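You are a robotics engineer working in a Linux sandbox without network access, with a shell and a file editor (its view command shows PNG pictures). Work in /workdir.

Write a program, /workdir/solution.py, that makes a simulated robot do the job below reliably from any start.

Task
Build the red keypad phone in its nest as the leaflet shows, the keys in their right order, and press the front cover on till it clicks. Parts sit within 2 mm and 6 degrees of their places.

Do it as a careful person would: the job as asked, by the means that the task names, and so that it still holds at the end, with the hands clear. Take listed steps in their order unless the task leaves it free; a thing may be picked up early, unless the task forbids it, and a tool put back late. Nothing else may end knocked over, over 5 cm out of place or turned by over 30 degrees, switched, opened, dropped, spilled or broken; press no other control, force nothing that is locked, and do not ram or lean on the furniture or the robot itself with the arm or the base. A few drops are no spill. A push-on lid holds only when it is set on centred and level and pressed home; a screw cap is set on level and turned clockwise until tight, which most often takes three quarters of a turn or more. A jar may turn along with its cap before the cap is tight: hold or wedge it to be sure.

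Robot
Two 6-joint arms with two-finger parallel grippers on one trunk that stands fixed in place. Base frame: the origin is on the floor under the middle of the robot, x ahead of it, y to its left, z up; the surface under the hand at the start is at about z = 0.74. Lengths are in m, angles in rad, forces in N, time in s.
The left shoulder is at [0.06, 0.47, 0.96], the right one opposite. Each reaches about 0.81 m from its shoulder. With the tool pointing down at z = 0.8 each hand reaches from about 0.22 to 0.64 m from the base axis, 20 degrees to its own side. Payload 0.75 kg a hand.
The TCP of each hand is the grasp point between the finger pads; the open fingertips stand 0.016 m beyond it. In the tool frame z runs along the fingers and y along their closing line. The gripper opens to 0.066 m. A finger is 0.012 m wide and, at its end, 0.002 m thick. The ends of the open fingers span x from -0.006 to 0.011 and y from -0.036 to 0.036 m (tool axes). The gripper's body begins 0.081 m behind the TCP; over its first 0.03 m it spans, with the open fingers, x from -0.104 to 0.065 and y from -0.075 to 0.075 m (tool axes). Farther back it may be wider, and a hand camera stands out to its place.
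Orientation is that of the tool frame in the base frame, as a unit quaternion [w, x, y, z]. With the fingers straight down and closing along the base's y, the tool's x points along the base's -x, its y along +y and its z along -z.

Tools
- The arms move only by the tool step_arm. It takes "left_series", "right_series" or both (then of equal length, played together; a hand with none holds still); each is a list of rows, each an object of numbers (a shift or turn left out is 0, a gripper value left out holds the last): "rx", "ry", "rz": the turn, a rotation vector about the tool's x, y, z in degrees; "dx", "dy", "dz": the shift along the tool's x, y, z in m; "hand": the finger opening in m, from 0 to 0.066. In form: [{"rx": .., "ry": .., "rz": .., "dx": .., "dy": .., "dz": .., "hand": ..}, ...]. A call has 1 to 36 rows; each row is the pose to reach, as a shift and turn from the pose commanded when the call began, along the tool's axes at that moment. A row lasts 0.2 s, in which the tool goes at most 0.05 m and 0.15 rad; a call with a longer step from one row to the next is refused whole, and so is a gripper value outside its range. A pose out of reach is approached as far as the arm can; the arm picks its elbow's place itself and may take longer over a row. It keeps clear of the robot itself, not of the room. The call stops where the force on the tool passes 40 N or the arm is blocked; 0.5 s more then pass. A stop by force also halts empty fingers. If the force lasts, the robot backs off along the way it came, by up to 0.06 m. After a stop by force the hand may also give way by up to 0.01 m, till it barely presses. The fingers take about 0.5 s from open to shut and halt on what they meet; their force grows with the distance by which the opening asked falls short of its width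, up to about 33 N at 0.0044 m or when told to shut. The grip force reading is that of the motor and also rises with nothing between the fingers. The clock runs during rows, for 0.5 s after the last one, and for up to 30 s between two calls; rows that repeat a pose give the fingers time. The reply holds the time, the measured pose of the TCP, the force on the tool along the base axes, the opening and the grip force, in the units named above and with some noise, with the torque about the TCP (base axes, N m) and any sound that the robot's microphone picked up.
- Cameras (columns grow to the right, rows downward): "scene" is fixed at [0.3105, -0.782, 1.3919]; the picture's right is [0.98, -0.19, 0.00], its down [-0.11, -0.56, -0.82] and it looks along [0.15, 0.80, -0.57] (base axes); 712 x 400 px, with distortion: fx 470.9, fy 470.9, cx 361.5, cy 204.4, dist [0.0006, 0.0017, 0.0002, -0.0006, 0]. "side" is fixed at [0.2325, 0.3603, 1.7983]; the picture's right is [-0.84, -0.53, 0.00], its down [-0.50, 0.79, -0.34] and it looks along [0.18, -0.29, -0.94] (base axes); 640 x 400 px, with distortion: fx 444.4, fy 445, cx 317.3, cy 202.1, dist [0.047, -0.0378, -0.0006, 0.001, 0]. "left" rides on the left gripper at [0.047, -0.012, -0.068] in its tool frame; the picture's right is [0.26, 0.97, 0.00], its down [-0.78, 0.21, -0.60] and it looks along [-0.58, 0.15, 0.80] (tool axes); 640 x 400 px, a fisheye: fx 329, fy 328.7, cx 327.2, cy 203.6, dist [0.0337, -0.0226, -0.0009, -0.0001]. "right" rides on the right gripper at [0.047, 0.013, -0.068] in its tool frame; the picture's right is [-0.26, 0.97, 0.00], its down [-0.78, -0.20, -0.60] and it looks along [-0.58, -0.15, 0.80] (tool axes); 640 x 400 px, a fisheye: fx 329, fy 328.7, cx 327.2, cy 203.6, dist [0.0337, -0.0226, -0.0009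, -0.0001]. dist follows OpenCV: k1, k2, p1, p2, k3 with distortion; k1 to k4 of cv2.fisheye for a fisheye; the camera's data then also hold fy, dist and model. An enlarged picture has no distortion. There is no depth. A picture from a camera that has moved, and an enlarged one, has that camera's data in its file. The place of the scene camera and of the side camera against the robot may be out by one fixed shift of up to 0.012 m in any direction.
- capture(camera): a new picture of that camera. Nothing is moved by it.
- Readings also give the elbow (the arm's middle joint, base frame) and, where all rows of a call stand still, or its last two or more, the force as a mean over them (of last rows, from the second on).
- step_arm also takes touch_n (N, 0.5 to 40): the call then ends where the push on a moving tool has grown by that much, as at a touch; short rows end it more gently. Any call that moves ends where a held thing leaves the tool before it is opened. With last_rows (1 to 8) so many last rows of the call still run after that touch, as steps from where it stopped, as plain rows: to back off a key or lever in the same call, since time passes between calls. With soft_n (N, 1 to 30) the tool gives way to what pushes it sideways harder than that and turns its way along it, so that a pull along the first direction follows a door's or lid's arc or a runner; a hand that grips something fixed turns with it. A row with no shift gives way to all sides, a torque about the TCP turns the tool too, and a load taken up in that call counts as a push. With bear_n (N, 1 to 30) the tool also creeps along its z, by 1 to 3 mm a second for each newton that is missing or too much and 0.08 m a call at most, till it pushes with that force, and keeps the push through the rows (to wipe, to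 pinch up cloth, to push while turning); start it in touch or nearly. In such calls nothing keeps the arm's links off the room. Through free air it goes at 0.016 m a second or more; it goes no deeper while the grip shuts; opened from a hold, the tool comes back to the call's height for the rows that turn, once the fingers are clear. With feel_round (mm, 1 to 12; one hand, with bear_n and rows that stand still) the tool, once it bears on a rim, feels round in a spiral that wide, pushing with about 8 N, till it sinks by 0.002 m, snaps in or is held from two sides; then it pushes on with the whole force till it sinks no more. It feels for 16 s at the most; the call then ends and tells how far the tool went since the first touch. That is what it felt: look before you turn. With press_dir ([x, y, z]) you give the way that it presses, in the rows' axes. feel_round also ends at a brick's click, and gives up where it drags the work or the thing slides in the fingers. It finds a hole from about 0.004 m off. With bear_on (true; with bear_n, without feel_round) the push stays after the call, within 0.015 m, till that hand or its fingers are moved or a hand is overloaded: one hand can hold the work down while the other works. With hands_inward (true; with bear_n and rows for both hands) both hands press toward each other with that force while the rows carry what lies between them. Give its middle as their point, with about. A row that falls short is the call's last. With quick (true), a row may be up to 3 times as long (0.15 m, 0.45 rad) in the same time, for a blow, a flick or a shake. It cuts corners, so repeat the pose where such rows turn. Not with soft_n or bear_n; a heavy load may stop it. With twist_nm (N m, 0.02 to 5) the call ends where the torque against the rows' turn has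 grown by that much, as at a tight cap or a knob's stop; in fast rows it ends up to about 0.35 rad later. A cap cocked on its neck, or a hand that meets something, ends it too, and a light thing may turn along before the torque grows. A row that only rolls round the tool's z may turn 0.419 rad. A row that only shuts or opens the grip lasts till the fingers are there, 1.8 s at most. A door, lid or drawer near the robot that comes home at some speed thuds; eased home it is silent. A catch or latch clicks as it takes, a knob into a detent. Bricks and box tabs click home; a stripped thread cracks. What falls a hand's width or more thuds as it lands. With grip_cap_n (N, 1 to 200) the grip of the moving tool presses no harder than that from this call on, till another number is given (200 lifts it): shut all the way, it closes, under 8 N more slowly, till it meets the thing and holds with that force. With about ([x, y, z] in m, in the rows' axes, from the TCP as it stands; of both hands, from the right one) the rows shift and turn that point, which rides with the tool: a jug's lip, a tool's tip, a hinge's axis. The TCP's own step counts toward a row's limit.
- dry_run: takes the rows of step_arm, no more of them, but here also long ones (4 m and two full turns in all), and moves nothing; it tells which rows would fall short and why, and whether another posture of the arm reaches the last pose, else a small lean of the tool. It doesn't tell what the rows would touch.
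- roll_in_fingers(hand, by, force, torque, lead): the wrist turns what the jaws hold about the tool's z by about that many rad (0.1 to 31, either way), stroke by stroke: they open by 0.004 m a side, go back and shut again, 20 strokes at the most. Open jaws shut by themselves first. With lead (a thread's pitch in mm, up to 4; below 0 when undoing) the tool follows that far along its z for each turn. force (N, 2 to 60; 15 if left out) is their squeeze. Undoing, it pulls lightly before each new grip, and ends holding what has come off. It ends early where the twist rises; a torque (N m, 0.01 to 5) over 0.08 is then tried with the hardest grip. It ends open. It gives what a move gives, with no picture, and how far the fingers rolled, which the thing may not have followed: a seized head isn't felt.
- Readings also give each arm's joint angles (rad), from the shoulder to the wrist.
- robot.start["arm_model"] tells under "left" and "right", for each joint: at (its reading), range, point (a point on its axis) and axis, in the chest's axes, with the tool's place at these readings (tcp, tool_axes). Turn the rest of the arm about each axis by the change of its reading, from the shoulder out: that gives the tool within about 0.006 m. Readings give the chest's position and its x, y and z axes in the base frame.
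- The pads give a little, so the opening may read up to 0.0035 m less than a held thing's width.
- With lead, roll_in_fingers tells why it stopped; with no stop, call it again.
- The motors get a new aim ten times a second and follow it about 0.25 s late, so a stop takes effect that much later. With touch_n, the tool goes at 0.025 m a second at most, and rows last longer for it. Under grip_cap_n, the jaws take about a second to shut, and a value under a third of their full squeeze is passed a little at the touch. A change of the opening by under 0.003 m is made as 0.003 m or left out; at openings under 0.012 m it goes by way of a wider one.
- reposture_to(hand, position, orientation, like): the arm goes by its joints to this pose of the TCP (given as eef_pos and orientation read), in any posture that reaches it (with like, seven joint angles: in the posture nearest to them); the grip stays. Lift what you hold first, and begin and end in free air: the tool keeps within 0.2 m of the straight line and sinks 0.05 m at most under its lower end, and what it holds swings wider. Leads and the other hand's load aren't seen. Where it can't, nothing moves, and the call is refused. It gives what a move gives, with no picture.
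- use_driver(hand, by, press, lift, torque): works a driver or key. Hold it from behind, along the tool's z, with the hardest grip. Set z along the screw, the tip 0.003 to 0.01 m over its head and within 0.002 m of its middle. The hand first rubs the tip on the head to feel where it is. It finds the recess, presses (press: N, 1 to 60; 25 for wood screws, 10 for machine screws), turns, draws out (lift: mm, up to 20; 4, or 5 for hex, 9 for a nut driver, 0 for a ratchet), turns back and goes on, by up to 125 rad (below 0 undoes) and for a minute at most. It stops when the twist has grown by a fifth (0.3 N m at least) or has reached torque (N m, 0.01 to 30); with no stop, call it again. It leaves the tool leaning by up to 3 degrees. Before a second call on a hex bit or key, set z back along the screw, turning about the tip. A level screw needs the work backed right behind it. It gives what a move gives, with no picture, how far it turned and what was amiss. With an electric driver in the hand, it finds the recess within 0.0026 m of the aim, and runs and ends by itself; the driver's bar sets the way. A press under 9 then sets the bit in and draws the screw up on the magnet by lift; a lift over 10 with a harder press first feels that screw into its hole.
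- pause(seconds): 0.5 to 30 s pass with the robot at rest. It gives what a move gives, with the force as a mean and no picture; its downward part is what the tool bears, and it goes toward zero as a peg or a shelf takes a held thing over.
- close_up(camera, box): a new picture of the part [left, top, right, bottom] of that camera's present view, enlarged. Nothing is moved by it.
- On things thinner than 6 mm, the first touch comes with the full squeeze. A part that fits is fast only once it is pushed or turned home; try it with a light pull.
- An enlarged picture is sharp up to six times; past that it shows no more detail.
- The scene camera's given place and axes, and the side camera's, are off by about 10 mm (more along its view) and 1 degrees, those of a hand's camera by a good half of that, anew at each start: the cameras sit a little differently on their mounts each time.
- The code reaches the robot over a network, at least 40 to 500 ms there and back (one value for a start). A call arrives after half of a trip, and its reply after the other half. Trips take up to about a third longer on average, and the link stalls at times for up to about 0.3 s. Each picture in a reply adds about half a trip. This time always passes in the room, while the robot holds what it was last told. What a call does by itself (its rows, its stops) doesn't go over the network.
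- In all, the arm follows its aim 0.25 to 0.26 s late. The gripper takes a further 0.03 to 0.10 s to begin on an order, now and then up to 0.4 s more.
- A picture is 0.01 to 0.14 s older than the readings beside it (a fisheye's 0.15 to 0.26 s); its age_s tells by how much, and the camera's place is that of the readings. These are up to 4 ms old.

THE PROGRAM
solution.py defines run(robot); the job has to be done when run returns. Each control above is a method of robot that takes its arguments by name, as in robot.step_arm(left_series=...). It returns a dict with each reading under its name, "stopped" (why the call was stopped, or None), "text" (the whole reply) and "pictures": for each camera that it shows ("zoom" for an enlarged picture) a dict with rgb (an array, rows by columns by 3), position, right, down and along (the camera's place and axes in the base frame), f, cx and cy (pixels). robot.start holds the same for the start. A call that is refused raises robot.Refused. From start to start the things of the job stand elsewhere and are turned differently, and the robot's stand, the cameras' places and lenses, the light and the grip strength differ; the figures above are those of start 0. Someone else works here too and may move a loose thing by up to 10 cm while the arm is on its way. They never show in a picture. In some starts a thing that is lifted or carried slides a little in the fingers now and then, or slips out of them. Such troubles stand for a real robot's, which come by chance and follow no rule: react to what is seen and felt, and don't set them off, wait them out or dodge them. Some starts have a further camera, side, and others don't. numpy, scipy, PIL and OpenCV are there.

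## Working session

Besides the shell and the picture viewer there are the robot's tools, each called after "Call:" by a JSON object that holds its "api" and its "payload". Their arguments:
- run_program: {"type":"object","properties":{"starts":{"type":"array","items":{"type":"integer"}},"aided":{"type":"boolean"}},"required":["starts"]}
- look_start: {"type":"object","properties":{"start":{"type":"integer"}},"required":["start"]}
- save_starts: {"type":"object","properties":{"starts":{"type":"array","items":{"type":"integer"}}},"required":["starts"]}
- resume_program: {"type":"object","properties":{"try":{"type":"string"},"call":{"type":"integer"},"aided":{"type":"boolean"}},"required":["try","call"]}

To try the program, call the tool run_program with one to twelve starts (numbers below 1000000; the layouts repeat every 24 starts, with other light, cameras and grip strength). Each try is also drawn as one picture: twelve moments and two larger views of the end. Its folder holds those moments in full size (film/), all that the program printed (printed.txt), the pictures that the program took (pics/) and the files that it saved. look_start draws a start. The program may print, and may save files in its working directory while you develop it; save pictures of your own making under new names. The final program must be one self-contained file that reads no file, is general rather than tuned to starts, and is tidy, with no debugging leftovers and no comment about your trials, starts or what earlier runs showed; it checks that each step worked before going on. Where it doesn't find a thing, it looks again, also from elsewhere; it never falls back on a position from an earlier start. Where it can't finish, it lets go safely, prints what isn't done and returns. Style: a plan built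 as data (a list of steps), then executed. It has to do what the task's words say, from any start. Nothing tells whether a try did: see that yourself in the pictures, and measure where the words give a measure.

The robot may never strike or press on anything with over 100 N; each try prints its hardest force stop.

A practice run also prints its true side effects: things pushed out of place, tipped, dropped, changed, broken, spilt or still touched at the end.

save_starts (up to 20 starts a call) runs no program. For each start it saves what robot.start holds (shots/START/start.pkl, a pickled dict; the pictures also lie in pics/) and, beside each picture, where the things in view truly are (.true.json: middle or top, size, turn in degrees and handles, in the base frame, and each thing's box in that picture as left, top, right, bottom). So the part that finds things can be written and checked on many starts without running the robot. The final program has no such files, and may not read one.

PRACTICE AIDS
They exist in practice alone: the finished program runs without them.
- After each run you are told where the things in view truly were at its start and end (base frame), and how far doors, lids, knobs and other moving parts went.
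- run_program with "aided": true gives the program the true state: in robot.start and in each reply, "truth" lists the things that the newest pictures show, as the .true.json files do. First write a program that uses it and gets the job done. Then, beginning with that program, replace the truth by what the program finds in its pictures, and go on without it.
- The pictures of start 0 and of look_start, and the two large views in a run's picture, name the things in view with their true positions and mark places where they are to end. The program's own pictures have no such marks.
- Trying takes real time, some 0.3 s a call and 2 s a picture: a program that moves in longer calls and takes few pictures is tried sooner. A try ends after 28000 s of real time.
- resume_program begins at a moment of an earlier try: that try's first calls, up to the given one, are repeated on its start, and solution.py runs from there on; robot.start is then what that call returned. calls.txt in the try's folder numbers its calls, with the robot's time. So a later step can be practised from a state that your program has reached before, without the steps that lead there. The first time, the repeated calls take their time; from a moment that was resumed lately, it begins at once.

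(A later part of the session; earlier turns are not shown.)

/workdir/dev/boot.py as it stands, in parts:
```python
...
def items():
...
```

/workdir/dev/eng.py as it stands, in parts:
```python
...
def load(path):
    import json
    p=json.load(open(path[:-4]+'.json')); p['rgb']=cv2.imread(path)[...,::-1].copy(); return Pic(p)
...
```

View /workdir/dev/v1.png

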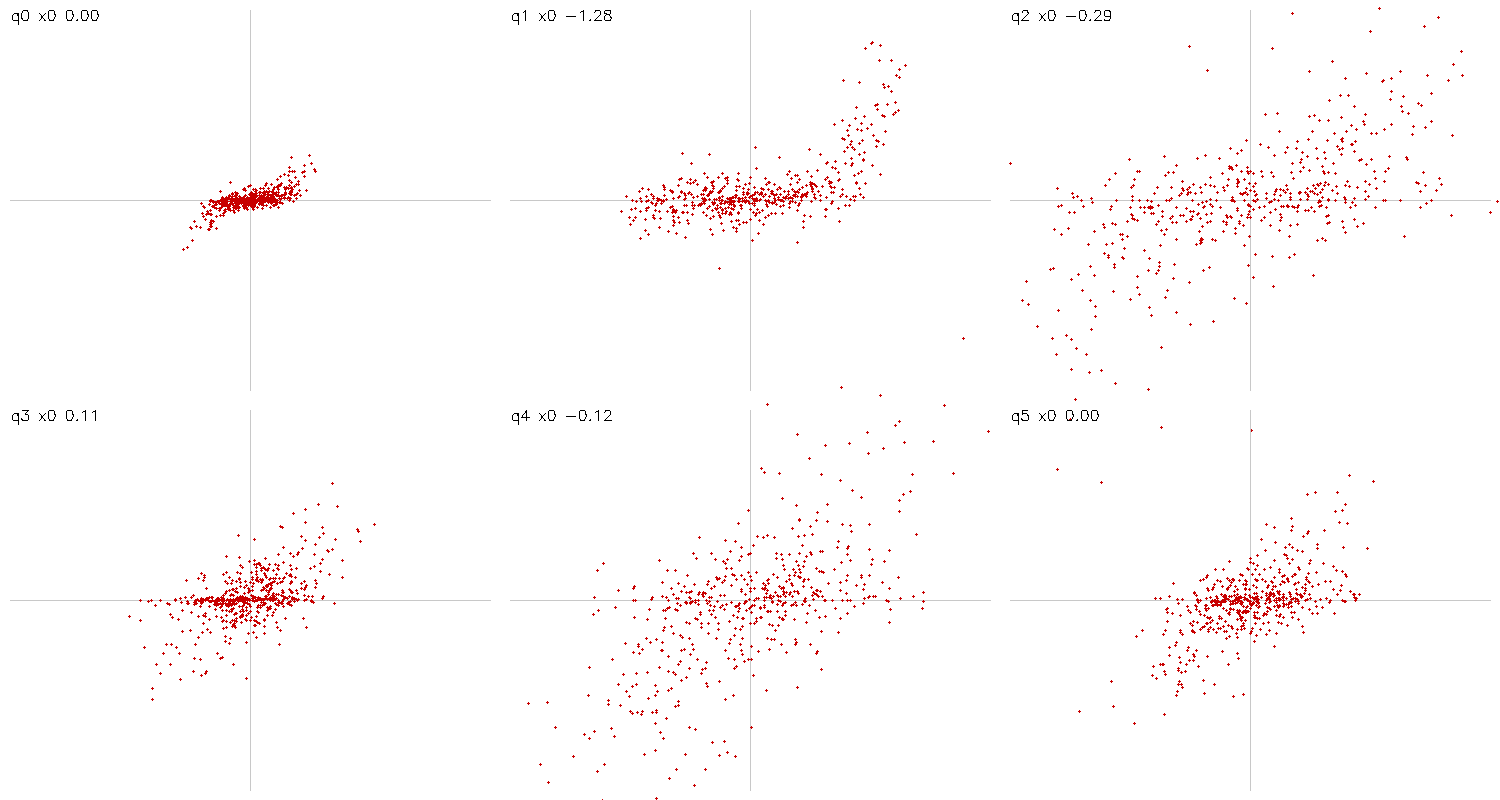

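```bash
cd /workdir
cat dev/eng.py; cat dev/pm.py
```

```text
import numpy as np, cv2
from klib import *
cv2.setNumThreads(1)
COLOURS=dict(teal=(62,150,155),white=(228,226,212),dark=(52,52,54),red=(185,48,52),green=(52,120,72),blue=(62,105,200),yellow=(232,180,60),grey=(170,170,165),navy=(35,48,66))
def rect(w,l,x=0,y=0,r=0,n=4):
    if not r: return np.array([(x+a*w/2,y+b*l/2) for a,b in((1,1),(-1,1),(-1,-1),(1,-1))],float)
    return np.array([(x+a*(w/2-r)+r*np.cos(t),y+b*(l/2-r)+r*np.sin(t)) for k,(a,b) in enumerate(((1,1),(-1,1),(-1,-1),(1,-1))) for t in (k+np.arange(n+1)/n)*np.pi/2])
def span(x0,x1,y0,y1): return rect(abs(x1-x0),abs(y1-y0),(x0+x1)/2,(y0+y1)/2)
def disc(d,x=0,y=0,n=16):
    t=np.arange(n)*2*np.pi/n
    return np.c_[x+d/2*np.cos(t),y+d/2*np.sin(t)]
class Slab:
    def __init__(s,colour,z0,z1,outline,holes=(),top=None,shade=1.0,weight=1.0):
        loops=[np.asarray(outline,float)]+[np.asarray(h,float)[::-1] for h in holes]
        tops=loops if top is None else [np.asarray(top,float)]
        s.colour=colour; s.rgb=np.array(COLOURS[colour],float)*shade; s.z0=z0/1e3; s.z1=z1/1e3; s.weight=weight
        s.lo=np.vstack([np.c_[l,np.full(len(l),z0)] for l in loops])/1e3
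        s.hi=np.vstack([np.c_[l,np.full(len(l),z1)] for l in tops])/1e3
        ends=np.cumsum([len(l) for l in loops]); s.cuts=ends[:-1]
        s.next=np.concatenate([np.roll(np.arange(e-len(l),e),-1) for e,l in zip(ends,loops)])
        n=np.cross(s.lo[s.next]-s.lo,s.hi-s.lo); s.normal=n/(np.linalg.norm(n,axis=1,keepdims=True)+1e-15)
class Pic:
    def __init__(s,p):
        s.rgb=np.asarray(p['rgb']); s.f=p['f']; s.c=np.array([p['cx'],p['cy']],float); s.h,s.w=s.rgb.shape[:2]
        s.read=pose(Rot.from_matrix(np.array([p['right'],p['down'],p['along']]).T).as_matrix(),p['position']); s.T=s.read.copy(); s.cache={}
    def uv(s,V): return V[...,:2]/np.maximum(V[...,2:],0.004)*s.f+s.c
    def level(s,k):
        if k not in s.cache: s.cache[k]=cv2.GaussianBlur(s.rgb.astype(np.float32),(0,0),0.6*k)
        return s.cache[k]
def xf(T,P): return P@T[:3,:3].T+T[:3,3]
SS=2
def render(pic,scene):
    "scene: [(model, T_cam_model)] far to near -> face ids, colours, first id of each model"
    ids=np.zeros((pic.h*SS,pic.w*SS),np.uint16); lut=[np.array(COLOURS['teal'],float)]; first=[]
    def px(V): return np.round(np.clip(((pic.uv(V)+0.5)*SS-0.5),-30000,30000)*16).astype(np.int32)
    for model,T in scene:
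        base=len(lut); first.append(base); eye=inv(T)[:3,3]; jobs=[]
        levels=sorted({z for b in model for z in(b.z0,b.z1)})
        for i,b in enumerate(model):
            lut+=[b.rgb,b.rgb*0.62]; lo,hi=xf(T,b.lo),xf(T,b.hi)
            if min(lo[:,2].min(),hi[:,2].min())<0.004: continue
            a,c=px(lo),px(hi); both=np.vstack([a,c])
            if (both.max(0)<0).any() or (both.min(0)>(pic.w*SS*16,pic.h*SS*16)).any(): continue
            if eye[2]>b.z1: jobs.append((-abs(eye[2]-b.z1),0,i,np.split(c,b.cuts),base+2*i))
            elif eye[2]<b.z0 and b.z1>b.z0: jobs.append((-abs(eye[2]-b.z0),0,-i,np.split(a,b.cuts),base+2*i))
            if b.z1>b.z0:
                k=np.flatnonzero(((eye-b.lo)*b.normal).sum(1)>0); far=-np.linalg.norm(eye[:2]-b.lo[:,:2],axis=1).min()
                zs=[z for z in levels if b.z0<=z<=b.z1]; rings=[px(lo+(hi-lo)*(z-b.z0)/(b.z1-b.z0)) for z in zs]
                for j in range(len(zs)-1 if len(k) else 0):
                    q=np.stack([rings[j][k],rings[j][b.next[k]],rings[j+1][b.next[k]],rings[j+1][k]],1)
                    jobs.append((-abs(eye[2]-(zs[j]+zs[j+1])/2),far,i,q,base+2*i+1))
        for *_,polys,face in sorted(jobs,key=lambda j:j[:3]):
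            if face%2==1: cv2.fillPoly(ids,polys,int(face),cv2.LINE_8,4)
            else:
                for q in polys: cv2.fillConvexPoly(ids,q,int(face),cv2.LINE_8,4)
    return ids,np.array(lut,np.float32),first
def id_at(ids,uv):
    j=np.round((uv+0.5)*SS-0.5).astype(int)
    return ids[np.clip(j[...,1],0,ids.shape[0]-1),np.clip(j[...,0],0,ids.shape[1]-1)]
def rim(b,eye):
    f=((eye-b.lo)*b.normal).sum(1)>0; g=np.empty_like(f); g[b.next]=f
    return f!=g
def edge_samples(pic,model,T,ids,base,spacing):
    A=np.vstack([r for b in model for r in(b.hi,b.lo,b.lo)]); B=np.vstack([r for b in model for r in(b.hi[b.next],b.lo[b.next],b.hi)])
    slab=np.concatenate([np.full(3*len(b.hi),i) for i,b in enumerate(model)])
    eye=inv(T)[:3,3]
    use=np.concatenate([u for b in model for u in(np.full(len(b.hi),b.weight)*((eye[2]>b.z1)|(((eye-b.lo)*b.normal).sum(1)>0)),b.weight*(b.z1>b.z0)*((eye[2]<b.z0)|(((eye-b.lo)*b.normal).sum(1)>0)),b.weight*(b.z1>b.z0)*rim(b,eye))])
    VA,VB=xf(T,A),xf(T,B); d=pic.uv(VB)-pic.uv(VA); L=np.linalg.norm(d,axis=1)
    cum=np.cumsum(np.minimum(L,1500)*(use>0)*(np.minimum(VA[:,2],VB[:,2])>0.01))
    at=np.arange(spacing/2,cum[-1],spacing); e=np.searchsorted(cum,at); t=1-(cum[e]-at)/np.minimum(L[e],1500)
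    P=A[e]+(B[e]-A[e])*t[:,None]; uv=pic.uv(xf(T,P)); n=np.c_[d[e,1],-d[e,0]]/L[e,None]
    a,b=id_at(ids,uv+n*1.0).astype(int),id_at(ids,uv-n*1.0).astype(int); own=base+2*slab[e]
    ok=(a!=b)&(((a-own)//2==0)|((b-own)//2==0))&(uv>4).all(1)&(uv<(pic.w-5,pic.h-5)).all(1)
    return P[ok],uv[ok],n[ok],use[e][ok],e[ok]
def match(pic,model,T,view,base,scale,reach,mask=None,spacing=None):
    "1-D searches across the model's edges; scale: px per step; reach: steps"
    ids,lut=view
    P,uv,n,w,e=edge_samples(pic,model,T,ids,base,spacing or 4+2*scale)
    if mask is not None and len(P):
        ok=np.all([mask[tuple(np.clip(np.round(uv+n*k*scale).astype(int),0,(pic.w-1,pic.h-1)).T[::-1])]==0 for k in(-3,0,3)],0); P,uv,n,w,e=P[ok],uv[ok],n[ok],w[ok],e[ok]
    if len(P)<3: return dict(P=P[:0],n=n[:0],c=w[:0],w=w[:0],e=e[:0],q=w[:0],uv=uv[:0],all=0.0,d=w[:0])
    half=5; s=np.arange(-4*(half+3),4*(half+3)+1)/4*scale
    t=lut[id_at(ids,uv[:,None]+n[:,None]*s[None,:,None])]
    t=cv2.GaussianBlur(t,(0,1),sigmaX=4*np.hypot(0.6,0.8/scale),sigmaY=0.01)[:,::4]
    t=(t[:,2:]-t[:,:-2])[:,2:-2]; g=np.exp(-0.5*(np.arange(-half,half+1)/2.2)**2).astype(np.float32)
    s=np.arange(-half-reach-1,half+reach+2)*scale; tang=np.c_[-n[:,1],n[:,0]]
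    I=0
    for k in(-1.3,0,1.3):
        m=(uv[:,None]+n[:,None]*s[None,:,None]+tang[:,None]*k*scale).astype(np.float32)
        I=I+cv2.remap(pic.level(scale),m[...,0],m[...,1],cv2.INTER_LINEAR,borderMode=cv2.BORDER_REPLICATE)/3
    G=np.lib.stride_tricks.sliding_window_view(I[:,2:]-I[:,:-2],2*half+1,axis=1)
    tt=np.einsum('nkc,nkc,k->n',t,t,g); dot=np.einsum('ndck,nkc->nd',G,t*g[None,:,None]); gg=np.einsum('ndck,ndck,k->nd',G,G,g)
    ncc=dot/np.sqrt((tt[:,None]+1e-6)*(gg+60+0.02*tt[:,None]))
    off=np.arange(-reach,reach+1); k=np.argmax((ncc-0.12*(off/reach)**2)[:,1:-1],1)+1; r=np.arange(len(P))
    a,b,c=ncc[r,k-1],ncc[r,k],ncc[r,k+1]; den=a-2*b+c
    d=(off[k]+np.clip(0.5*(a-c)/np.minimum(den,-1e-6),-1,1))*scale
    w=w*np.clip(np.sqrt(tt)/60,0,1)
    good=np.clip((b-0.45)/0.35,0,1)*(b>=np.maximum(a,c)-0.03)
    return dict(P=P,n=n,c=(n*uv).sum(1)+d,w=w*good,e=e,q=b,uv=uv,all=w.sum(),d=d)
def rows(pic,m,T):
    "residuals (px) and their derivative by a twist of the model in its own frame"
    V=xf(T,m['P']); n=m['n']; r=(n*pic.uv(V)).sum(1)-m['c']
    g=np.c_[n,-(n*V[:,:2]).sum(1)/V[:,2]]*(pic.f/V[:,2:])@T[:3,:3]
    return r,np.c_[g,np.cross(m['P'],g)]
def twist(x): return pose(Rot.from_rotvec(x[3:]).as_matrix(),x[:3])
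def untwist(T): return np.r_[T[:3,3],rv(T[:3,:3])]
def fit1(pic,model,T,scales=(8,4,2,1,1),sig=(.02,.02,.02,.3,.3,.3),behind=(),mask=None):
    T0=T.copy(); L=np.diag(1/np.array(sig)**2)
    for sc in scales:
        ids,lut,first=render(pic,list(behind)+[(model,T)])
        m=match(pic,model,T,(ids,lut),first[-1],sc,4,mask)
        if len(m['P'])<6: return T,m,0
        for it in range(6):
            r,J=rows(pic,m,T); s=sc*(2.0 if it<2 else 1.0 if it<4 else 0.6); w=m['w']/(1+(r/s)**2)**2/sc**2
            H=J.T@(J*w[:,None])+L; T=T@twist(-np.linalg.solve(H,J.T@(w*r)+L@untwist(inv(T0)@T)))
    r,J=rows(pic,m,T); m['r']=r; m['H']=H
    return T,m,(m['w']*np.exp(-0.5*(r/(1.0*sc))**2)).sum()/m['all']
def draw(pic,scene,alpha=0.0):
    ids,lut,_=render(pic,scene); im=cv2.resize(pic.rgb,None,fx=SS,fy=SS,interpolation=cv2.INTER_CUBIC)
    e=(ids!=np.roll(ids,1,0))|(ids!=np.roll(ids,1,1)); im=(im*(1-alpha)+lut[ids]*alpha).astype(np.uint8); im[e]=(255,0,255)
    return im
def load(path):
    import json
    p=json.load(open(path[:-4]+'.json')); p['rgb']=cv2.imread(path)[...,::-1].copy(); return Pic(p)
def save(im,path='/workdir/dev/v.png'): cv2.imwrite(path,np.ascontiguousarray(im[...,::-1]))
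def rectify(pic,T,x0,x1,y0,y1,z,k,grid=5):
    X,Y=np.meshgrid(np.arange(x0,x1,1/k),np.arange(y1,y0,-1/k)); m=pic.uv(xf(T,np.stack([X,Y,0*X+z],-1)/1e3)).astype(np.float32)
    im=cv2.remap(pic.rgb,m[...,0],m[...,1],cv2.INTER_CUBIC)
    if grid:
        o=im.copy()
        for x in range(int(np.ceil(x0/grid))*grid,int(x1),grid):
            u=int(round((x-x0)*k)); o[:,u]=(255,255,0); cv2.putText(im,str(x),(u+1,10),0,0.35,(255,255,0)); cv2.putText(o,str(x),(u+1,10),0,0.35,(255,255,0))
        for y in range(int(np.floor(y1/grid))*grid,int(y0),-grid):
            v=int(round((y1-y)*k)); o[v]=(255,255,0); cv2.putText(im,str(y),(0,v-1),0,0.35,(255,255,0)); cv2.putText(o,str(y),(0,v-1),0,0.35,(255,255,0))
        im=cv2.addWeighted(im,0.7,o,0.3,0)
    return im
from eng import *
def box(c,z0,z1,x0,x1,y0,y1,**k): return Slab(c,z0,z1,span(x0,x1,y0,y1),**k)
def corners(c,z0,z1,x,y,w,l,ax,ay,t,ch,**k):
    out=[]
    for a in(1,-1):
        for b in(1,-1):
            out.append(Slab(c,z0,z1,span(x+a*w/2,x+a*(w/2+t),y+b*(l/2+t),y+b*(l/2-ay)),top=span(x+a*(w/2+ch),x+a*(w/2+t),y+b*(l/2+t),y+b*(l/2-ay)),**k))
            out.append(Slab(c,z0,z1,span(x+a*w/2,x+a*(w/2-ax),y+b*l/2,y+b*(l/2+t)),top=span(x+a*w/2,x+a*(w/2-ax),y+b*(l/2+ch),y+b*(l/2+t)),**k))
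    return out
PAR={};BUILD={}
def model(**par):
    def deco(f): PAR[f.__name__]=par; BUILD[f.__name__]=f; return f
    return deco
@model(L=170,H=10,sx=42.5,sy=77,sd=8.2,hd=2.8,sz=0.5,ay0=70.5,ay1=83,aw=10,bh=5,bi=28.3,bo=34.3,bt=30.3,by=46,ci=62.3,co=68.3,ct=64.3,cx=12.3)
def nest(p):
    H=p.H;m=[Slab('white',0,H,rect(100,p.L,r=1.5)),Slab('yellow',H,H,[(-p.aw,p.ay0),(p.aw,p.ay0),(0,p.ay1)])]
    for a in(1,-1):
        for b in(1,-1):
            m+=[Slab('grey',H,H+p.sz,disc(p.sd,a*p.sx,b*p.sy)),Slab('dark',H+p.sz,H+p.sz,disc(p.hd,a*p.sx,b*p.sy,12))]
            m+=[Slab('white',H,H+p.bh,span(a*p.bi,a*p.bo,b*p.by,b*p.co),top=span(a*p.bt,a*p.bo,b*p.by,b*p.co))]
        m+=[Slab('white',H,H+p.bh,span(a*p.cx,a*p.bi,p.ci,p.co),top=span(a*p.cx,a*p.bi,p.ct,p.co))]
    return m+[Slab('white',H,H+p.bh,span(-p.bi,p.bi,-p.ci,-p.co),top=span(-p.bi,p.bi,-p.ct,-p.co))]
@model(L=124,H=9,r=5.5,wall=1.6,fl=1.5,tw=7,ty=65.7,gx=6,gy=8.6,gs=2.2,gz=4.5,lx0=-18,lx1=-3,ly=34,lp=3.5,lw=0.9,px=18,py=54,qx=21.3,qy=-56,bd=5,bz=7.5,pd=2.4,pz=10,tip=12,
  by=-18,bw=34.6,bl=50.6,ba=6,sx=-10.5,sy=34,sw=20.6,sl=14.6,sa=4.2,mx=14.5,my=34,mw=10.6,ma=3.7,t=1.4,ch=0.7,gh=4)
def shell(p):
    m=[Slab('red',0,p.fl,rect(56-2*p.wall,p.L-2*p.wall,r=p.r-p.wall),shade=0.8,weight=0),Slab('red',0,p.H,rect(56,p.L,r=p.r),[rect(56-2*p.wall,p.L-2*p.wall,r=p.r-p.wall)]),box('red',2,p.H,-p.tw,p.tw,p.L/2,p.ty)]
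    m+=[Slab('yellow',p.fl,p.gz,rect(p.gs,p.gs,a*p.gx,p.gy)) for a in(-1,0,1)]
    m+=[box('dark',p.fl,p.fl,p.lx0,p.lx1,p.ly+a*p.lp-p.lw/2,p.ly+a*p.lp+p.lw/2) for a in(-1,0,1)]
    for x,y in((p.px,p.py),(-p.px,p.py),(p.qx,p.qy),(-p.qx,p.qy)):
        m+=[Slab('red',p.fl,p.bz,disc(p.bd,x,y),shade=0.9),Slab('red',p.bz,p.pz,disc(p.pd,x,y,10),weight=0.5),Slab('red',p.pz,p.tip,disc(p.pd,x,y,10),top=disc(0.6,x,y,10),weight=0)]
    for x,y,w,l,a in((0,p.by,p.bw,p.bl,p.ba),(p.sx,p.sy,p.sw,p.sl,p.sa),(p.mx,p.my,p.mw,p.mw,p.ma)): m+=corners('red',p.fl,p.gh,x,y,w,l,a,a,p.t,p.ch,shade=0.9)
    return m
@model(L=124,H=8,r=5.5,kx=21.5,k0=-53,k1=2,dx=24,d0=5,d1=45.5,wx=19,w0=14,w1=41,lx=5.8,ly=51.7,lp=1.8,lw=0.9,th=1.5)
def cover(p):
    key=span(-p.kx,p.kx,p.k0,p.k1); win=span(-p.wx,p.wx,p.w0,p.w1)
    return [Slab('red',0,p.H-p.th,rect(56,p.L,r=p.r),[rect(53,p.L-3,r=p.r-1.5)]),Slab('red',p.H-p.th,p.H,rect(56,p.L,r=p.r),[key,win]),Slab('dark',p.H,p.H,span(-p.dx,p.dx,p.d0,p.d1),[win])]+[box('dark',p.H,p.H,-p.lx,p.lx,p.ly+a*p.lp-p.lw/2,p.ly+a*p.lp+p.lw/2) for a in(-1,0,1)]
@model(L=50,H=5.5,r=1.5,wx=16.5,w0=-24.5,w1=18,b0=-10,b1=-2.6,gx=6.1,gw=4.2,g0=19.4,g1=24)
def battery(p):
    return [Slab('dark',0,p.H,rect(34,p.L,r=p.r)),box('white',p.H,p.H,-p.wx,p.wx,p.w0,p.w1),box('blue',p.H,p.H,-p.wx,p.wx,p.b0,p.b1),box('grey',p.H,p.H,-10.3,10.5,-20.5,-13.6,weight=0,shade=0.8)]+[box('yellow',p.H,p.H,a*p.gx-p.gw/2,a*p.gx+p.gw/2,p.g0,p.g1) for a in(-1,0,1)]
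@model(L=14,H=5,r=3,w=15,l=9,r2=3,dz=0)
def speaker(p): return [Slab('dark',0,p.H,rect(20,p.L,r=p.r)),Slab('white',p.H+p.dz,p.H+p.dz,rect(p.w,p.l,r=p.r2))]
@model(H=5,d=8)
def motor(p): return [Slab('grey',0,p.H,disc(10,n=24)),Slab('blue',p.H,p.H,disc(p.d,n=24))]
@model(L=6,H=4,r=1.3,w=13,l=5,r2=1)
def earpiece(p): return [Slab('dark',0,p.H,rect(14,p.L,r=p.r)),Slab('yellow',p.H,p.H,rect(p.w,p.l,r=p.r2))]
@model(L=118,H=1.2,r=4,wx=23.3,w0=-51.6,w1=4.6,dx=14,dy=-1.4,dp=11,dd=5.6,px=17.7,py=53.6,qx=21.2,qy=-55.6,hd=2.8,yx=8,y0=9.5,y1=13,gy=27.4,gw=42.6,gl=34.6,ga=6,ey=52.5,ew=14.6,el=6.6,eax=2.8,eay=2.5,t=1.5,ch=0.7,gh=3.2)
def board(p):
    H=p.H; m=[Slab('green',0,H,rect(50,p.L,r=p.r),[disc(p.hd,x,y,10) for x,y in((p.px,p.py),(-p.px,p.py),(p.qx,p.qy),(-p.qx,p.qy))]),box('white',H,H,-p.wx,p.wx,p.w0,p.w1),box('yellow',H,H,-p.yx,p.yx,p.y0,p.y1)]
    m+=[Slab('grey',H,H,disc(p.dd,a*p.dx,p.dy-b*p.dp)) for a in(-1,0,1) for b in range(5)]
    return m+corners('white',H,p.gh,0,p.gy,p.gw,p.gl,p.ga,p.ga,p.t,p.ch)+corners('white',H,p.gh,0,p.ey,p.ew,p.el,p.eax,p.eay,p.t,p.ch)
@model(L=34,H=4,sx=19.5,s0=-11,s1=15.5,yx=8,y0=-16.5,y1=-12.5)
def display(p): return [Slab('white',0,p.H,rect(42,p.L,r=0.6)),box('navy',p.H,p.H,-p.sx,p.sx,p.s0,p.s1),box('yellow',p.H,p.H,-p.yx,p.yx,p.y0,p.y1)]
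@model(L=64,H=3,b=-24,ix=21,it=22,y0=-13.2,dp=11,rw=1.2,top=30.5,hx=21.2,hy=-28.5,hd=2.9,Hb=3)
def frame(p):
    m=[Slab('dark',0,p.Hb,span(-24.5,24.5,-p.L/2,p.b),[disc(p.hd,a*p.hx,p.hy,12) for a in(1,-1)],shade=1.3)]
    m+=[Slab('dark',0,p.H,span(a*p.ix,a*24.5,p.b,p.L/2),top=span(a*p.it,a*24.5,p.b,p.L/2),shade=1.2) for a in(1,-1)]
    return m+[Slab('dark',0,p.H,rect(2*p.ix,p.rw,0,p.y0+i*p.dp)) for i in range(4)]+[box('dark',0,p.H,-p.ix,p.ix,p.top,p.L/2)]
@model(L=9,H=7,h=3.5,r=1.5,kw=13,kl=9,kr=1.5,bw=41)
def key(p): return [Slab('white',0,p.h,rect(p.bw,p.L,r=p.r))]+[Slab('white',p.h,p.H,rect(p.kw,p.kl,x,0,r=p.kr)) for x in(-14,0,14)]
from types import SimpleNamespace as NS
import os,json
if os.path.exists('/workdir/dev/par.json'):
    for k,v in json.load(open('/workdir/dev/par.json')).items(): PAR[k].update({a:b for a,b in v.items() if a in PAR[k]})
def build(k,**o): return BUILD[k](NS(**{**PAR[k],**o}))
def edges(m): return np.vstack([r for b in m for r in(b.hi,b.lo,b.lo)]),np.vstack([r for b in m for r in(b.hi[b.next],b.lo[b.next],b.hi)])
def fitpar(k,views,scales=(3,2,1.5,1,1),fixed=(),prior=1.0,write=True,masks=None):
    "views: [pic,T]"
    names=[n for n in PAR[k] if n not in fixed]; x0=np.array([PAR[k][n] for n in names],float); x=x0.copy(); K=len(x)
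    for sc in scales:
        m0=build(k,**dict(zip(names,x))); A,B=edges(m0); D=[]
        for i in range(K):
            y=x.copy(); y[i]+=0.01; a,b=edges(build(k,**dict(zip(names,y)))); D.append(((a-A)/0.01,(b-B)/0.01))
        ms=[]
        for j,v in enumerate(views):
            ids,lut,first=render(v[0],[(m0,v[1])]); m=match(v[0],m0,v[1],(ids,lut),first[0],sc,4,None if masks is None else masks[j],spacing=4); e=m['e']
            t=(np.linalg.norm(m['P']-A[e],axis=1)/np.linalg.norm(B[e]-A[e],axis=1))[:,None]
            m['dP']=np.stack([a[e]*(1-t)+b[e]*t for a,b in D],-1); ms.append(m)
        for it in range(6):
            N=K+6*len(views); H=np.eye(N)*1e-3; g=np.zeros(N); H[:K,:K]=np.eye(K)/prior**2*10; g[:K]=(x-x0)/prior**2*10
            for j,(v,m) in enumerate(zip(views,ms)):
                r,J=rows(v[0],m,v[1]); w=m['w']/(1+(r/(sc*(1.5 if it<3 else 0.8)))**2)**2/sc**2; m['r']=r
                J=np.c_[np.einsum('nc,nck->nk',J[:,:3],m['dP']),J]; i=np.r_[:K,K+6*j:K+6*j+6]
                H[np.ix_(i,i)]+=J.T@(J*w[:,None]); g[i]+=J.T@(w*r)
            d=-np.linalg.solve(H,g); x+=d[:K]
            for j,(v,m) in enumerate(zip(views,ms)): v[1]=v[1]@twist(d[K+6*j:K+6*j+6]); m['P']=m['P']+m['dP']@d[:K]
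    sd=np.sqrt(np.diag(np.linalg.inv(H)))[:K]
    print(k,' '.join('%s=%.2f%s'%(n,v,'?' if s>0.15 else '') for n,v,s in zip(names,x,sd)),'| q',[round(float((m['w']*np.exp(-0.5*m['r']**2)).sum()/m['all']),2) for m in ms])
    PAR[k].update(zip(names,map(float,x)))
    if write: json.dump(PAR,open('/workdir/dev/par.json','w'))
```

```bash
cd /workdir && python3 -c "
import json
d=json.load(open('dev/par.json'))
for k,v in d.items(): print(k,{a:round(b,2) for a,b in v.items()})
"; cat dev/fing.py; cat dev/cal1.py; cat dev/mont.py; cat runs/009_start12/names.txt | tr '\n' ';'; ls runs/009_start12/pics | head -30; ls runs
```

```text
nest {'L': 170.19, 'H': 8.32, 'sx': 42.28, 'sy': 76.38, 'sd': 8.01, 'hd': 2.69, 'sz': 2.21, 'ay0': 70.46, 'ay1': 83.14, 'aw': 9.87, 'bh': 5.11, 'bi': 28.05, 'bo': 34.31, 'bt': 30.62, 'by': 46.71, 'ci': 62.5, 'co': 68.42, 'ct': 64.9, 'cx': 12.24}
shell {'L': 124.17, 'H': 5.62, 'r': 6.01, 'wall': 1.66, 'fl': 1.18, 'tw': 6.9, 'ty': 65.4, 'gx': 6.0, 'gy': 8.77, 'gs': 1.92, 'gz': 4.6, 'lx0': -17.87, 'lx1': -3.1, 'ly': 34.0, 'lp': 3.51, 'lw': 0.97, 'px': 17.99, 'py': 53.98, 'qx': 20.99, 'qy': -56.1, 'bd': 5.15, 'bz': 7.05, 'pd': 2.41, 'pz': 9.89, 'tip': 12.0, 'by': -18.01, 'bw': 34.65, 'bl': 50.72, 'ba': 5.9, 'sx': -10.52, 'sy': 33.94, 'sw': 20.73, 'sl': 14.68, 'sa': 4.0, 'mx': 14.45, 'my': 33.92, 'mw': 10.71, 'ma': 3.94, 't': 1.61, 'ch': 0.95, 'gh': 3.96}
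cover {'L': 124.17, 'H': 7.9, 'r': 5.99, 'kx': 21.83, 'k0': -52.13, 'k1': 3.77, 'dx': 24.19, 'd0': 6.64, 'd1': 46.52, 'wx': 20.19, 'w0': 15.09, 'w1': 42.98, 'lx': 5.65, 'ly': 52.31, 'lp': 1.78, 'lw': 0.88, 'th': 2.47}
battery {'L': 50.0, 'H': 5.43, 'r': 1.59, 'wx': 16.41, 'w0': -24.45, 'w1': 17.97, 'b0': -10.07, 'b1': -2.59, 'gx': 6.12, 'gw': 4.17, 'g0': 19.51, 'g1': 24.11}
speaker {'L': 13.92, 'H': 4.69, 'r': 2.92, 'w': 15.12, 'l': 9.03, 'r2': 2.97, 'dz': 0.35}
motor {'H': 5.0, 'd': 8.06}
earpiece {'L': 5.88, 'H': 3.51, 'r': 0.92, 'w': 13.09, 'l': 5.05, 'r2': 0.58}
board {'L': 117.07, 'H': 1.27, 'r': 3.81, 'wx': 23.13, 'w0': -51.28, 'w1': 4.03, 'dx': 13.78, 'dy': -1.91, 'dp': 10.85, 'dd': 5.48, 'px': 17.74, 'py': 53.26, 'qx': 20.72, 'qy': -55.16, 'hd': 2.82, 'yx': 7.9, 'y0': 8.9, 'y1': 12.39, 'gy': 26.66, 'gw': 42.19, 'gl': 34.29, 'ga': 5.91, 'ey': 51.82, 'ew': 14.61, 'el': 6.63, 'eax': 2.48, 'eay': 2.44, 't': 1.52, 'ch': 0.7, 'gh': 3.15}
display {'L': 34.15, 'H': 3.54, 'sx': 19.45, 's0': -10.95, 's1': 15.58, 'yx': 8.46, 'y0': -16.61, 'y1': -12.41}
frame {'L': 63.54, 'H': 2.39, 'b': -23.99, 'ix': 20.86, 'it': 21.91, 'y0': -13.59, 'dp': 10.97, 'rw': 1.05, 'top': 29.76, 'hx': 21.0, 'hy': -28.93, 'hd': 3.18, 'Hb': 2.4}
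key {'L': 8.99, 'H': 6.2, 'h': 3.05, 'r': 1.24, 'kw': 12.92, 'kl': 8.99, 'kr': 1.47, 'bw': 41.18}
import sys; sys.path.insert(0,'/workdir/dev')
from pm import *
np.set_printoptions(linewidth=200,suppress=True,precision=2)
P0=dict(w=5.5,a0=3,a1=10,t=1.7,b=8,g=0,gi=0)
def finger(p,o):
    p=NS(**p); y=o/2+p.g
    return [Slab('dark',-14,16,span(-p.w-p.a0,p.w+p.a1,s*(y+p.gi),s*(y+p.t+p.b)),top=span(-p.w,p.w,s*y,s*(y+p.t)),shade=0.8) for s in(1,-1)]
d='/workdir/runs/010_start0'; log=pickle.load(open(d+'/log.pkl','rb')); import glob
fs=sorted(glob.glob(d+'/pics/*_zoom.png')); V=[]; k=0
for name,kw,r,cmd in log:
    if name!='close_up': last=r; continue
    pic=load(fs[k]); k+=1; cross=k>12; h='left' if cross else kw['camera']
    if kw['box']==[0,0,640,400]: continue
    V.append(dict(pic=pic,o=last[h+'_opening']*1e3,key=k if cross else h,T=inv(pic.read)@read_pose(last,h),f=fs[k-1][-12:]))
T={}; rng=np.random.default_rng(0)
for v in V:
    if v['key'] in T: continue
    best=[]
    for j in range(40):
        s=0.008 if isinstance(v['key'],int) else 0.003
        U,m,q=fit1(v['pic'],finger(P0,v['o']),twist(np.r_[rng.normal(0,s,3),0,0,0])@v['T'],(20,12,8,4),(.01,.01,.005,.03,.03,.03)); best.append((q*min(1,m['all']/30),U))
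    T[v['key']]=max(best,key=lambda b:b[0])[1]
names=list(P0); x=np.array([P0[n] for n in names],float); K=len(x); keys=list(T); x0=x.copy(); T0={v['key']:v['T'] for v in V}
for sc in(10,8,6,4,3,2,1.5,1,1):
    ms=[]
    for v in V:
        m0=finger(dict(zip(names,x)),v['o']); A,B=edges(m0); U=T[v['key']]
        D=[[(e-e0)/0.01 for e,e0 in zip(edges(finger(dict(zip(names,x+0.01*np.eye(K)[i])),v['o'])),(A,B))] for i in range(K)]
        ids,lut,first=render(v['pic'],[(m0,U)]); m=match(v['pic'],m0,U,(ids,lut),first[0],sc,4,spacing=4); e=m['e']
        m['w']=m['w']*(m['P'][:,2]>-0.0135)
        t=(np.linalg.norm(m['P']-A[e],axis=1)/np.linalg.norm(B[e]-A[e],axis=1))[:,None]
        m['dP']=np.stack([a[e]*(1-t)+b[e]*t for a,b in D],-1); ms.append(m)
    for it in range(6):
        N=K+6*len(keys); H=np.eye(N)*1e-3; g=np.zeros(N); H[:K,:K]=np.eye(K)*0.3; g[:K]=(x-x0)*0.3
        for j,key in enumerate(keys):
            L=np.diag(1/np.array([.01]*3+[.03]*3)**2); i=np.r_[K+6*j:K+6*j+6]; H[np.ix_(i,i)]+=L; g[i]+=L@untwist(inv(T0[key])@T[key])
        for v,m in zip(V,ms):
            j=keys.index(v['key']); r,J=rows(v['pic'],m,T[v['key']]); w=m['w']/(1+(r/(sc*(1.5 if it<3 else 0.8)))**2)**2/sc**2; m['r']=r
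            J=np.c_[np.einsum('nc,nck->nk',J[:,:3],m['dP']),J]; i=np.r_[:K,K+6*j:K+6*j+6]
            H[np.ix_(i,i)]+=J.T@(J*w[:,None]); g[i]+=J.T@(w*r)
        dd=-np.linalg.solve(H,g); x+=dd[:K]
        for j,key in enumerate(keys): T[key]=T[key]@twist(dd[K+6*j:K+6*j+6])
        for m in ms: m['P']=m['P']+m['dP']@dd[:K]
    print(sc,x)
print(names,np.sqrt(np.diag(np.linalg.inv(H)))[:K])
for v,m in zip(V,ms): u=untwist(inv(T0[v['key']])@T[v['key']]); print(v['f'],v['o'],'q %.2f rms %.2f'%((m['w']*np.exp(-0.5*m['r']**2)).sum()/m['all'],np.sqrt((m['w']*m['r']**2).sum()/m['w'].sum())),u[:3]*1e3,np.degrees(u[3:]))
ims=[cv2.resize(draw(v['pic'],[(finger(dict(zip(names,x)),v['o']),T[v['key']])]),(560,560),interpolation=cv2.INTER_AREA) for v in (V[5],V[7],V[8])]
save(np.hstack(ims))
import sys,glob,json,time; sys.path.insert(0,'/workdir/dev')
from pm import *
M=build('nest'); out={}
rng=np.random.default_rng(0)
for run in ('010_start12','010_start2','010_start7'):
    d='/workdir/runs/'+run; log=pickle.load(open(d+'/log.pkl','rb')); st=pickle.load(open(d+'/start.pkl','rb'))
    tr={t['name']:t for t in st['truth']}; oy=tr['ringer speaker']['centre'][1]-0.232
    W=pose(RZ(-90),[0.54,0.012+oy,0.74]); fs=sorted(glob.glob(d+'/pics/*_zoom.png')); k=0; res=[]; D={'left':np.eye(4),'right':np.eye(4)}
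    prev=None
    for i,(name,kw,r,cmd) in enumerate(log):
        if name!='close_up': prev=last if 'last' in dir() else None; last=r; continue
        pic=load(fs[k]); k+=1; h=kw['camera']; best=[]
        for j in range(12):
            T=twist(np.r_[rng.normal(0,0.01,3),rng.normal(0,0.04,3)]*(j>0))@D[h]@inv(pic.read)@W
            T,m,q=fit1(pic,M,T,(20,12,8,4,2),(.03,.03,.03,.1,.1,.15)); best.append((q*min(1,m['all']/30),T))
            if q>0.7: break
        T=max(best,key=lambda b:b[0])[1]; T,m,q=fit1(pic,M,T,(2,1,1),(.02,.02,.02,.1,.1,.1))
        if q>0.5: D[h]=T@inv(W)@pic.read
        res.append(dict(h=h,T=T,q=q,H=m.get('H'),read=pic.read,r=last,cmd=cmd[h],f=fs[k-1],i=i))
    out[run]=res; print(run,oy,np.round([x['q'] for x in res],2))
pickle.dump(out,open('/workdir/dev/cal1.pkl','wb'))
import sys
from PIL import Image
# mont.py cols scale files...
c=int(sys.argv[1]); sc=float(sys.argv[2]); ims=[Image.open(f).convert('RGB') for f in sys.argv[3:]]
ims=[m.resize((int(m.width*sc),int(m.height*sc)),Image.LANCZOS) for m in ims]
w=max(m.width for m in ims); h=max(m.height for m in ims)
W=Image.new('RGB',(w*c,h*((len(ims)+c-1)//c)))
for i,m in enumerate(ims): W.paste(m,(w*(i%c),h*(i//c)))
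W.save('/workdir/dev/v.png')
6 red back shell (0, 0, 1) 0.085;10 red back shell (-1, 0, 1) 0.085;14 red back shell (-0.2, 1, 1) 0.085;18 nest (0, 0, 1) 0.11;23 nest (-1, 0, 1) 0.11;27 nest (-0.2, 1, 1) 0.11;31 white battery (0, 0, 1) 0.045;36 white battery (-1, 0, 1) 0.045;40 white battery (-0.2, 1, 1) 0.045;44 ringer speaker (0, 0, 1) 0.03;48 ringer speaker (-1, 0, 1) 0.03;52 ringer speaker (-0.2, 1, 1) 0.03;56 motor (0, 0, 1) 0.03;60 motor (-1, 0, 1) 0.03;64 motor (-0.2, 1, 1) 0.03;68 earpiece (0, 0, 1) 0.03;72 earpiece (-1, 0, 1) 0.03;76 earpiece (-0.2, 1, 1) 0.03;80 keypad board (0, 0, 1) 0.08;85 keypad board (-1, 0, 1) 0.08;89 keypad board (-0.2, 1, 1) 0.08;94 key frame (-0.1, -0.1, 1) 0.055;98 key frame (-1, 0, 1) 0.055;102 key frame (-0.2, -1, 1) 0.055;106 small display (-0.1, -0.1, 1) 0.04;111 small display (-1, 0, 1) 0.04;115 small display (-0.2, -1, 1) 0.04;119 key row one to three (-0.1, -0.1, 1) 0.035;123 key row one to three (-1, 0, 1) 0.035;127 key row one to three (-0.2, -1, 1) 0.035;131 key row seven to nine (-0.1, -0.1, 1) 0.035;135 key row seven to nine (-1, 0, 1) 0.035;139 key row seven to nine (-0.2, -1, 1) 0.035;143 star key row (-0.1, -0.1, 1) 0.035;147 star key row (-1, 0, 1) 0.035;151 star key row (-0.2, -1, 1) 0.035;155 call key row (-0.1, -0.1, 1) 0.035;159 call key row (-1, 0, 1) 0.035;163 call key row (-0.2, -1, 1) 0.035;167 key row four to six (-0.1, -0.1, 1) 0.035;none key row four to six (-1, 0, 1);none key row four to six (-0.2, -1, 1);171 red front cover (-0.1, -0.1, 1) 0.085;175 red front cover (-1, 0, 1) 0.085;179 red front cover (-0.2, -1, 1) 0.085;000_left.json
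000_left.png
000_right.json
000_right.png
000_scene.json
000_scene.png
000_side.json
000_side.png
007_zoom.json
007_zoom.png
012_zoom.json
012_zoom.png
017_zoom.json
017_zoom.png
022_zoom.json
022_zoom.png
028_zoom.json
028_zoom.png
033_zoom.json
033_zoom.png
038_zoom.json
038_zoom.png
044_zoom.json
044_zoom.png
049_zoom.json
049_zoom.png
054_zoom.json
054_zoom.png
059_zoom.json
059_zoom.png
002_start1
004_start0
005_start0
006_start0
007_start0
008_start0
009_start1
009_start12
010_start0
010_start12
010_start2
010_start7
011_start0
011_start1
011_start2
012_start0
012_start1
012_start2
013_start3
013_start4
013_start6
014_start0
014_start1
015_start0
015_start1
```

```bash
cd /workdir && export OMP_NUM_THREADS=1 OPENBLAS_NUM_THREADS=1 && python3 dev/mont.py 7 0.36 $(ls runs/009_start12/pics/*_zoom.png); ls runs/009_start12/pics/*_zoom.png | xargs -n1 basename | cut -c1-3 | tr '\n' ' '
```

```text
007 012 017 022 028 033 038 044 049 054 059 064 069 074 079 084 089 094 099 105 110 116 120 125 129 135 140 145 149 154 158 163 167 172 176 181 185 190 194 199 203 207 212 
```

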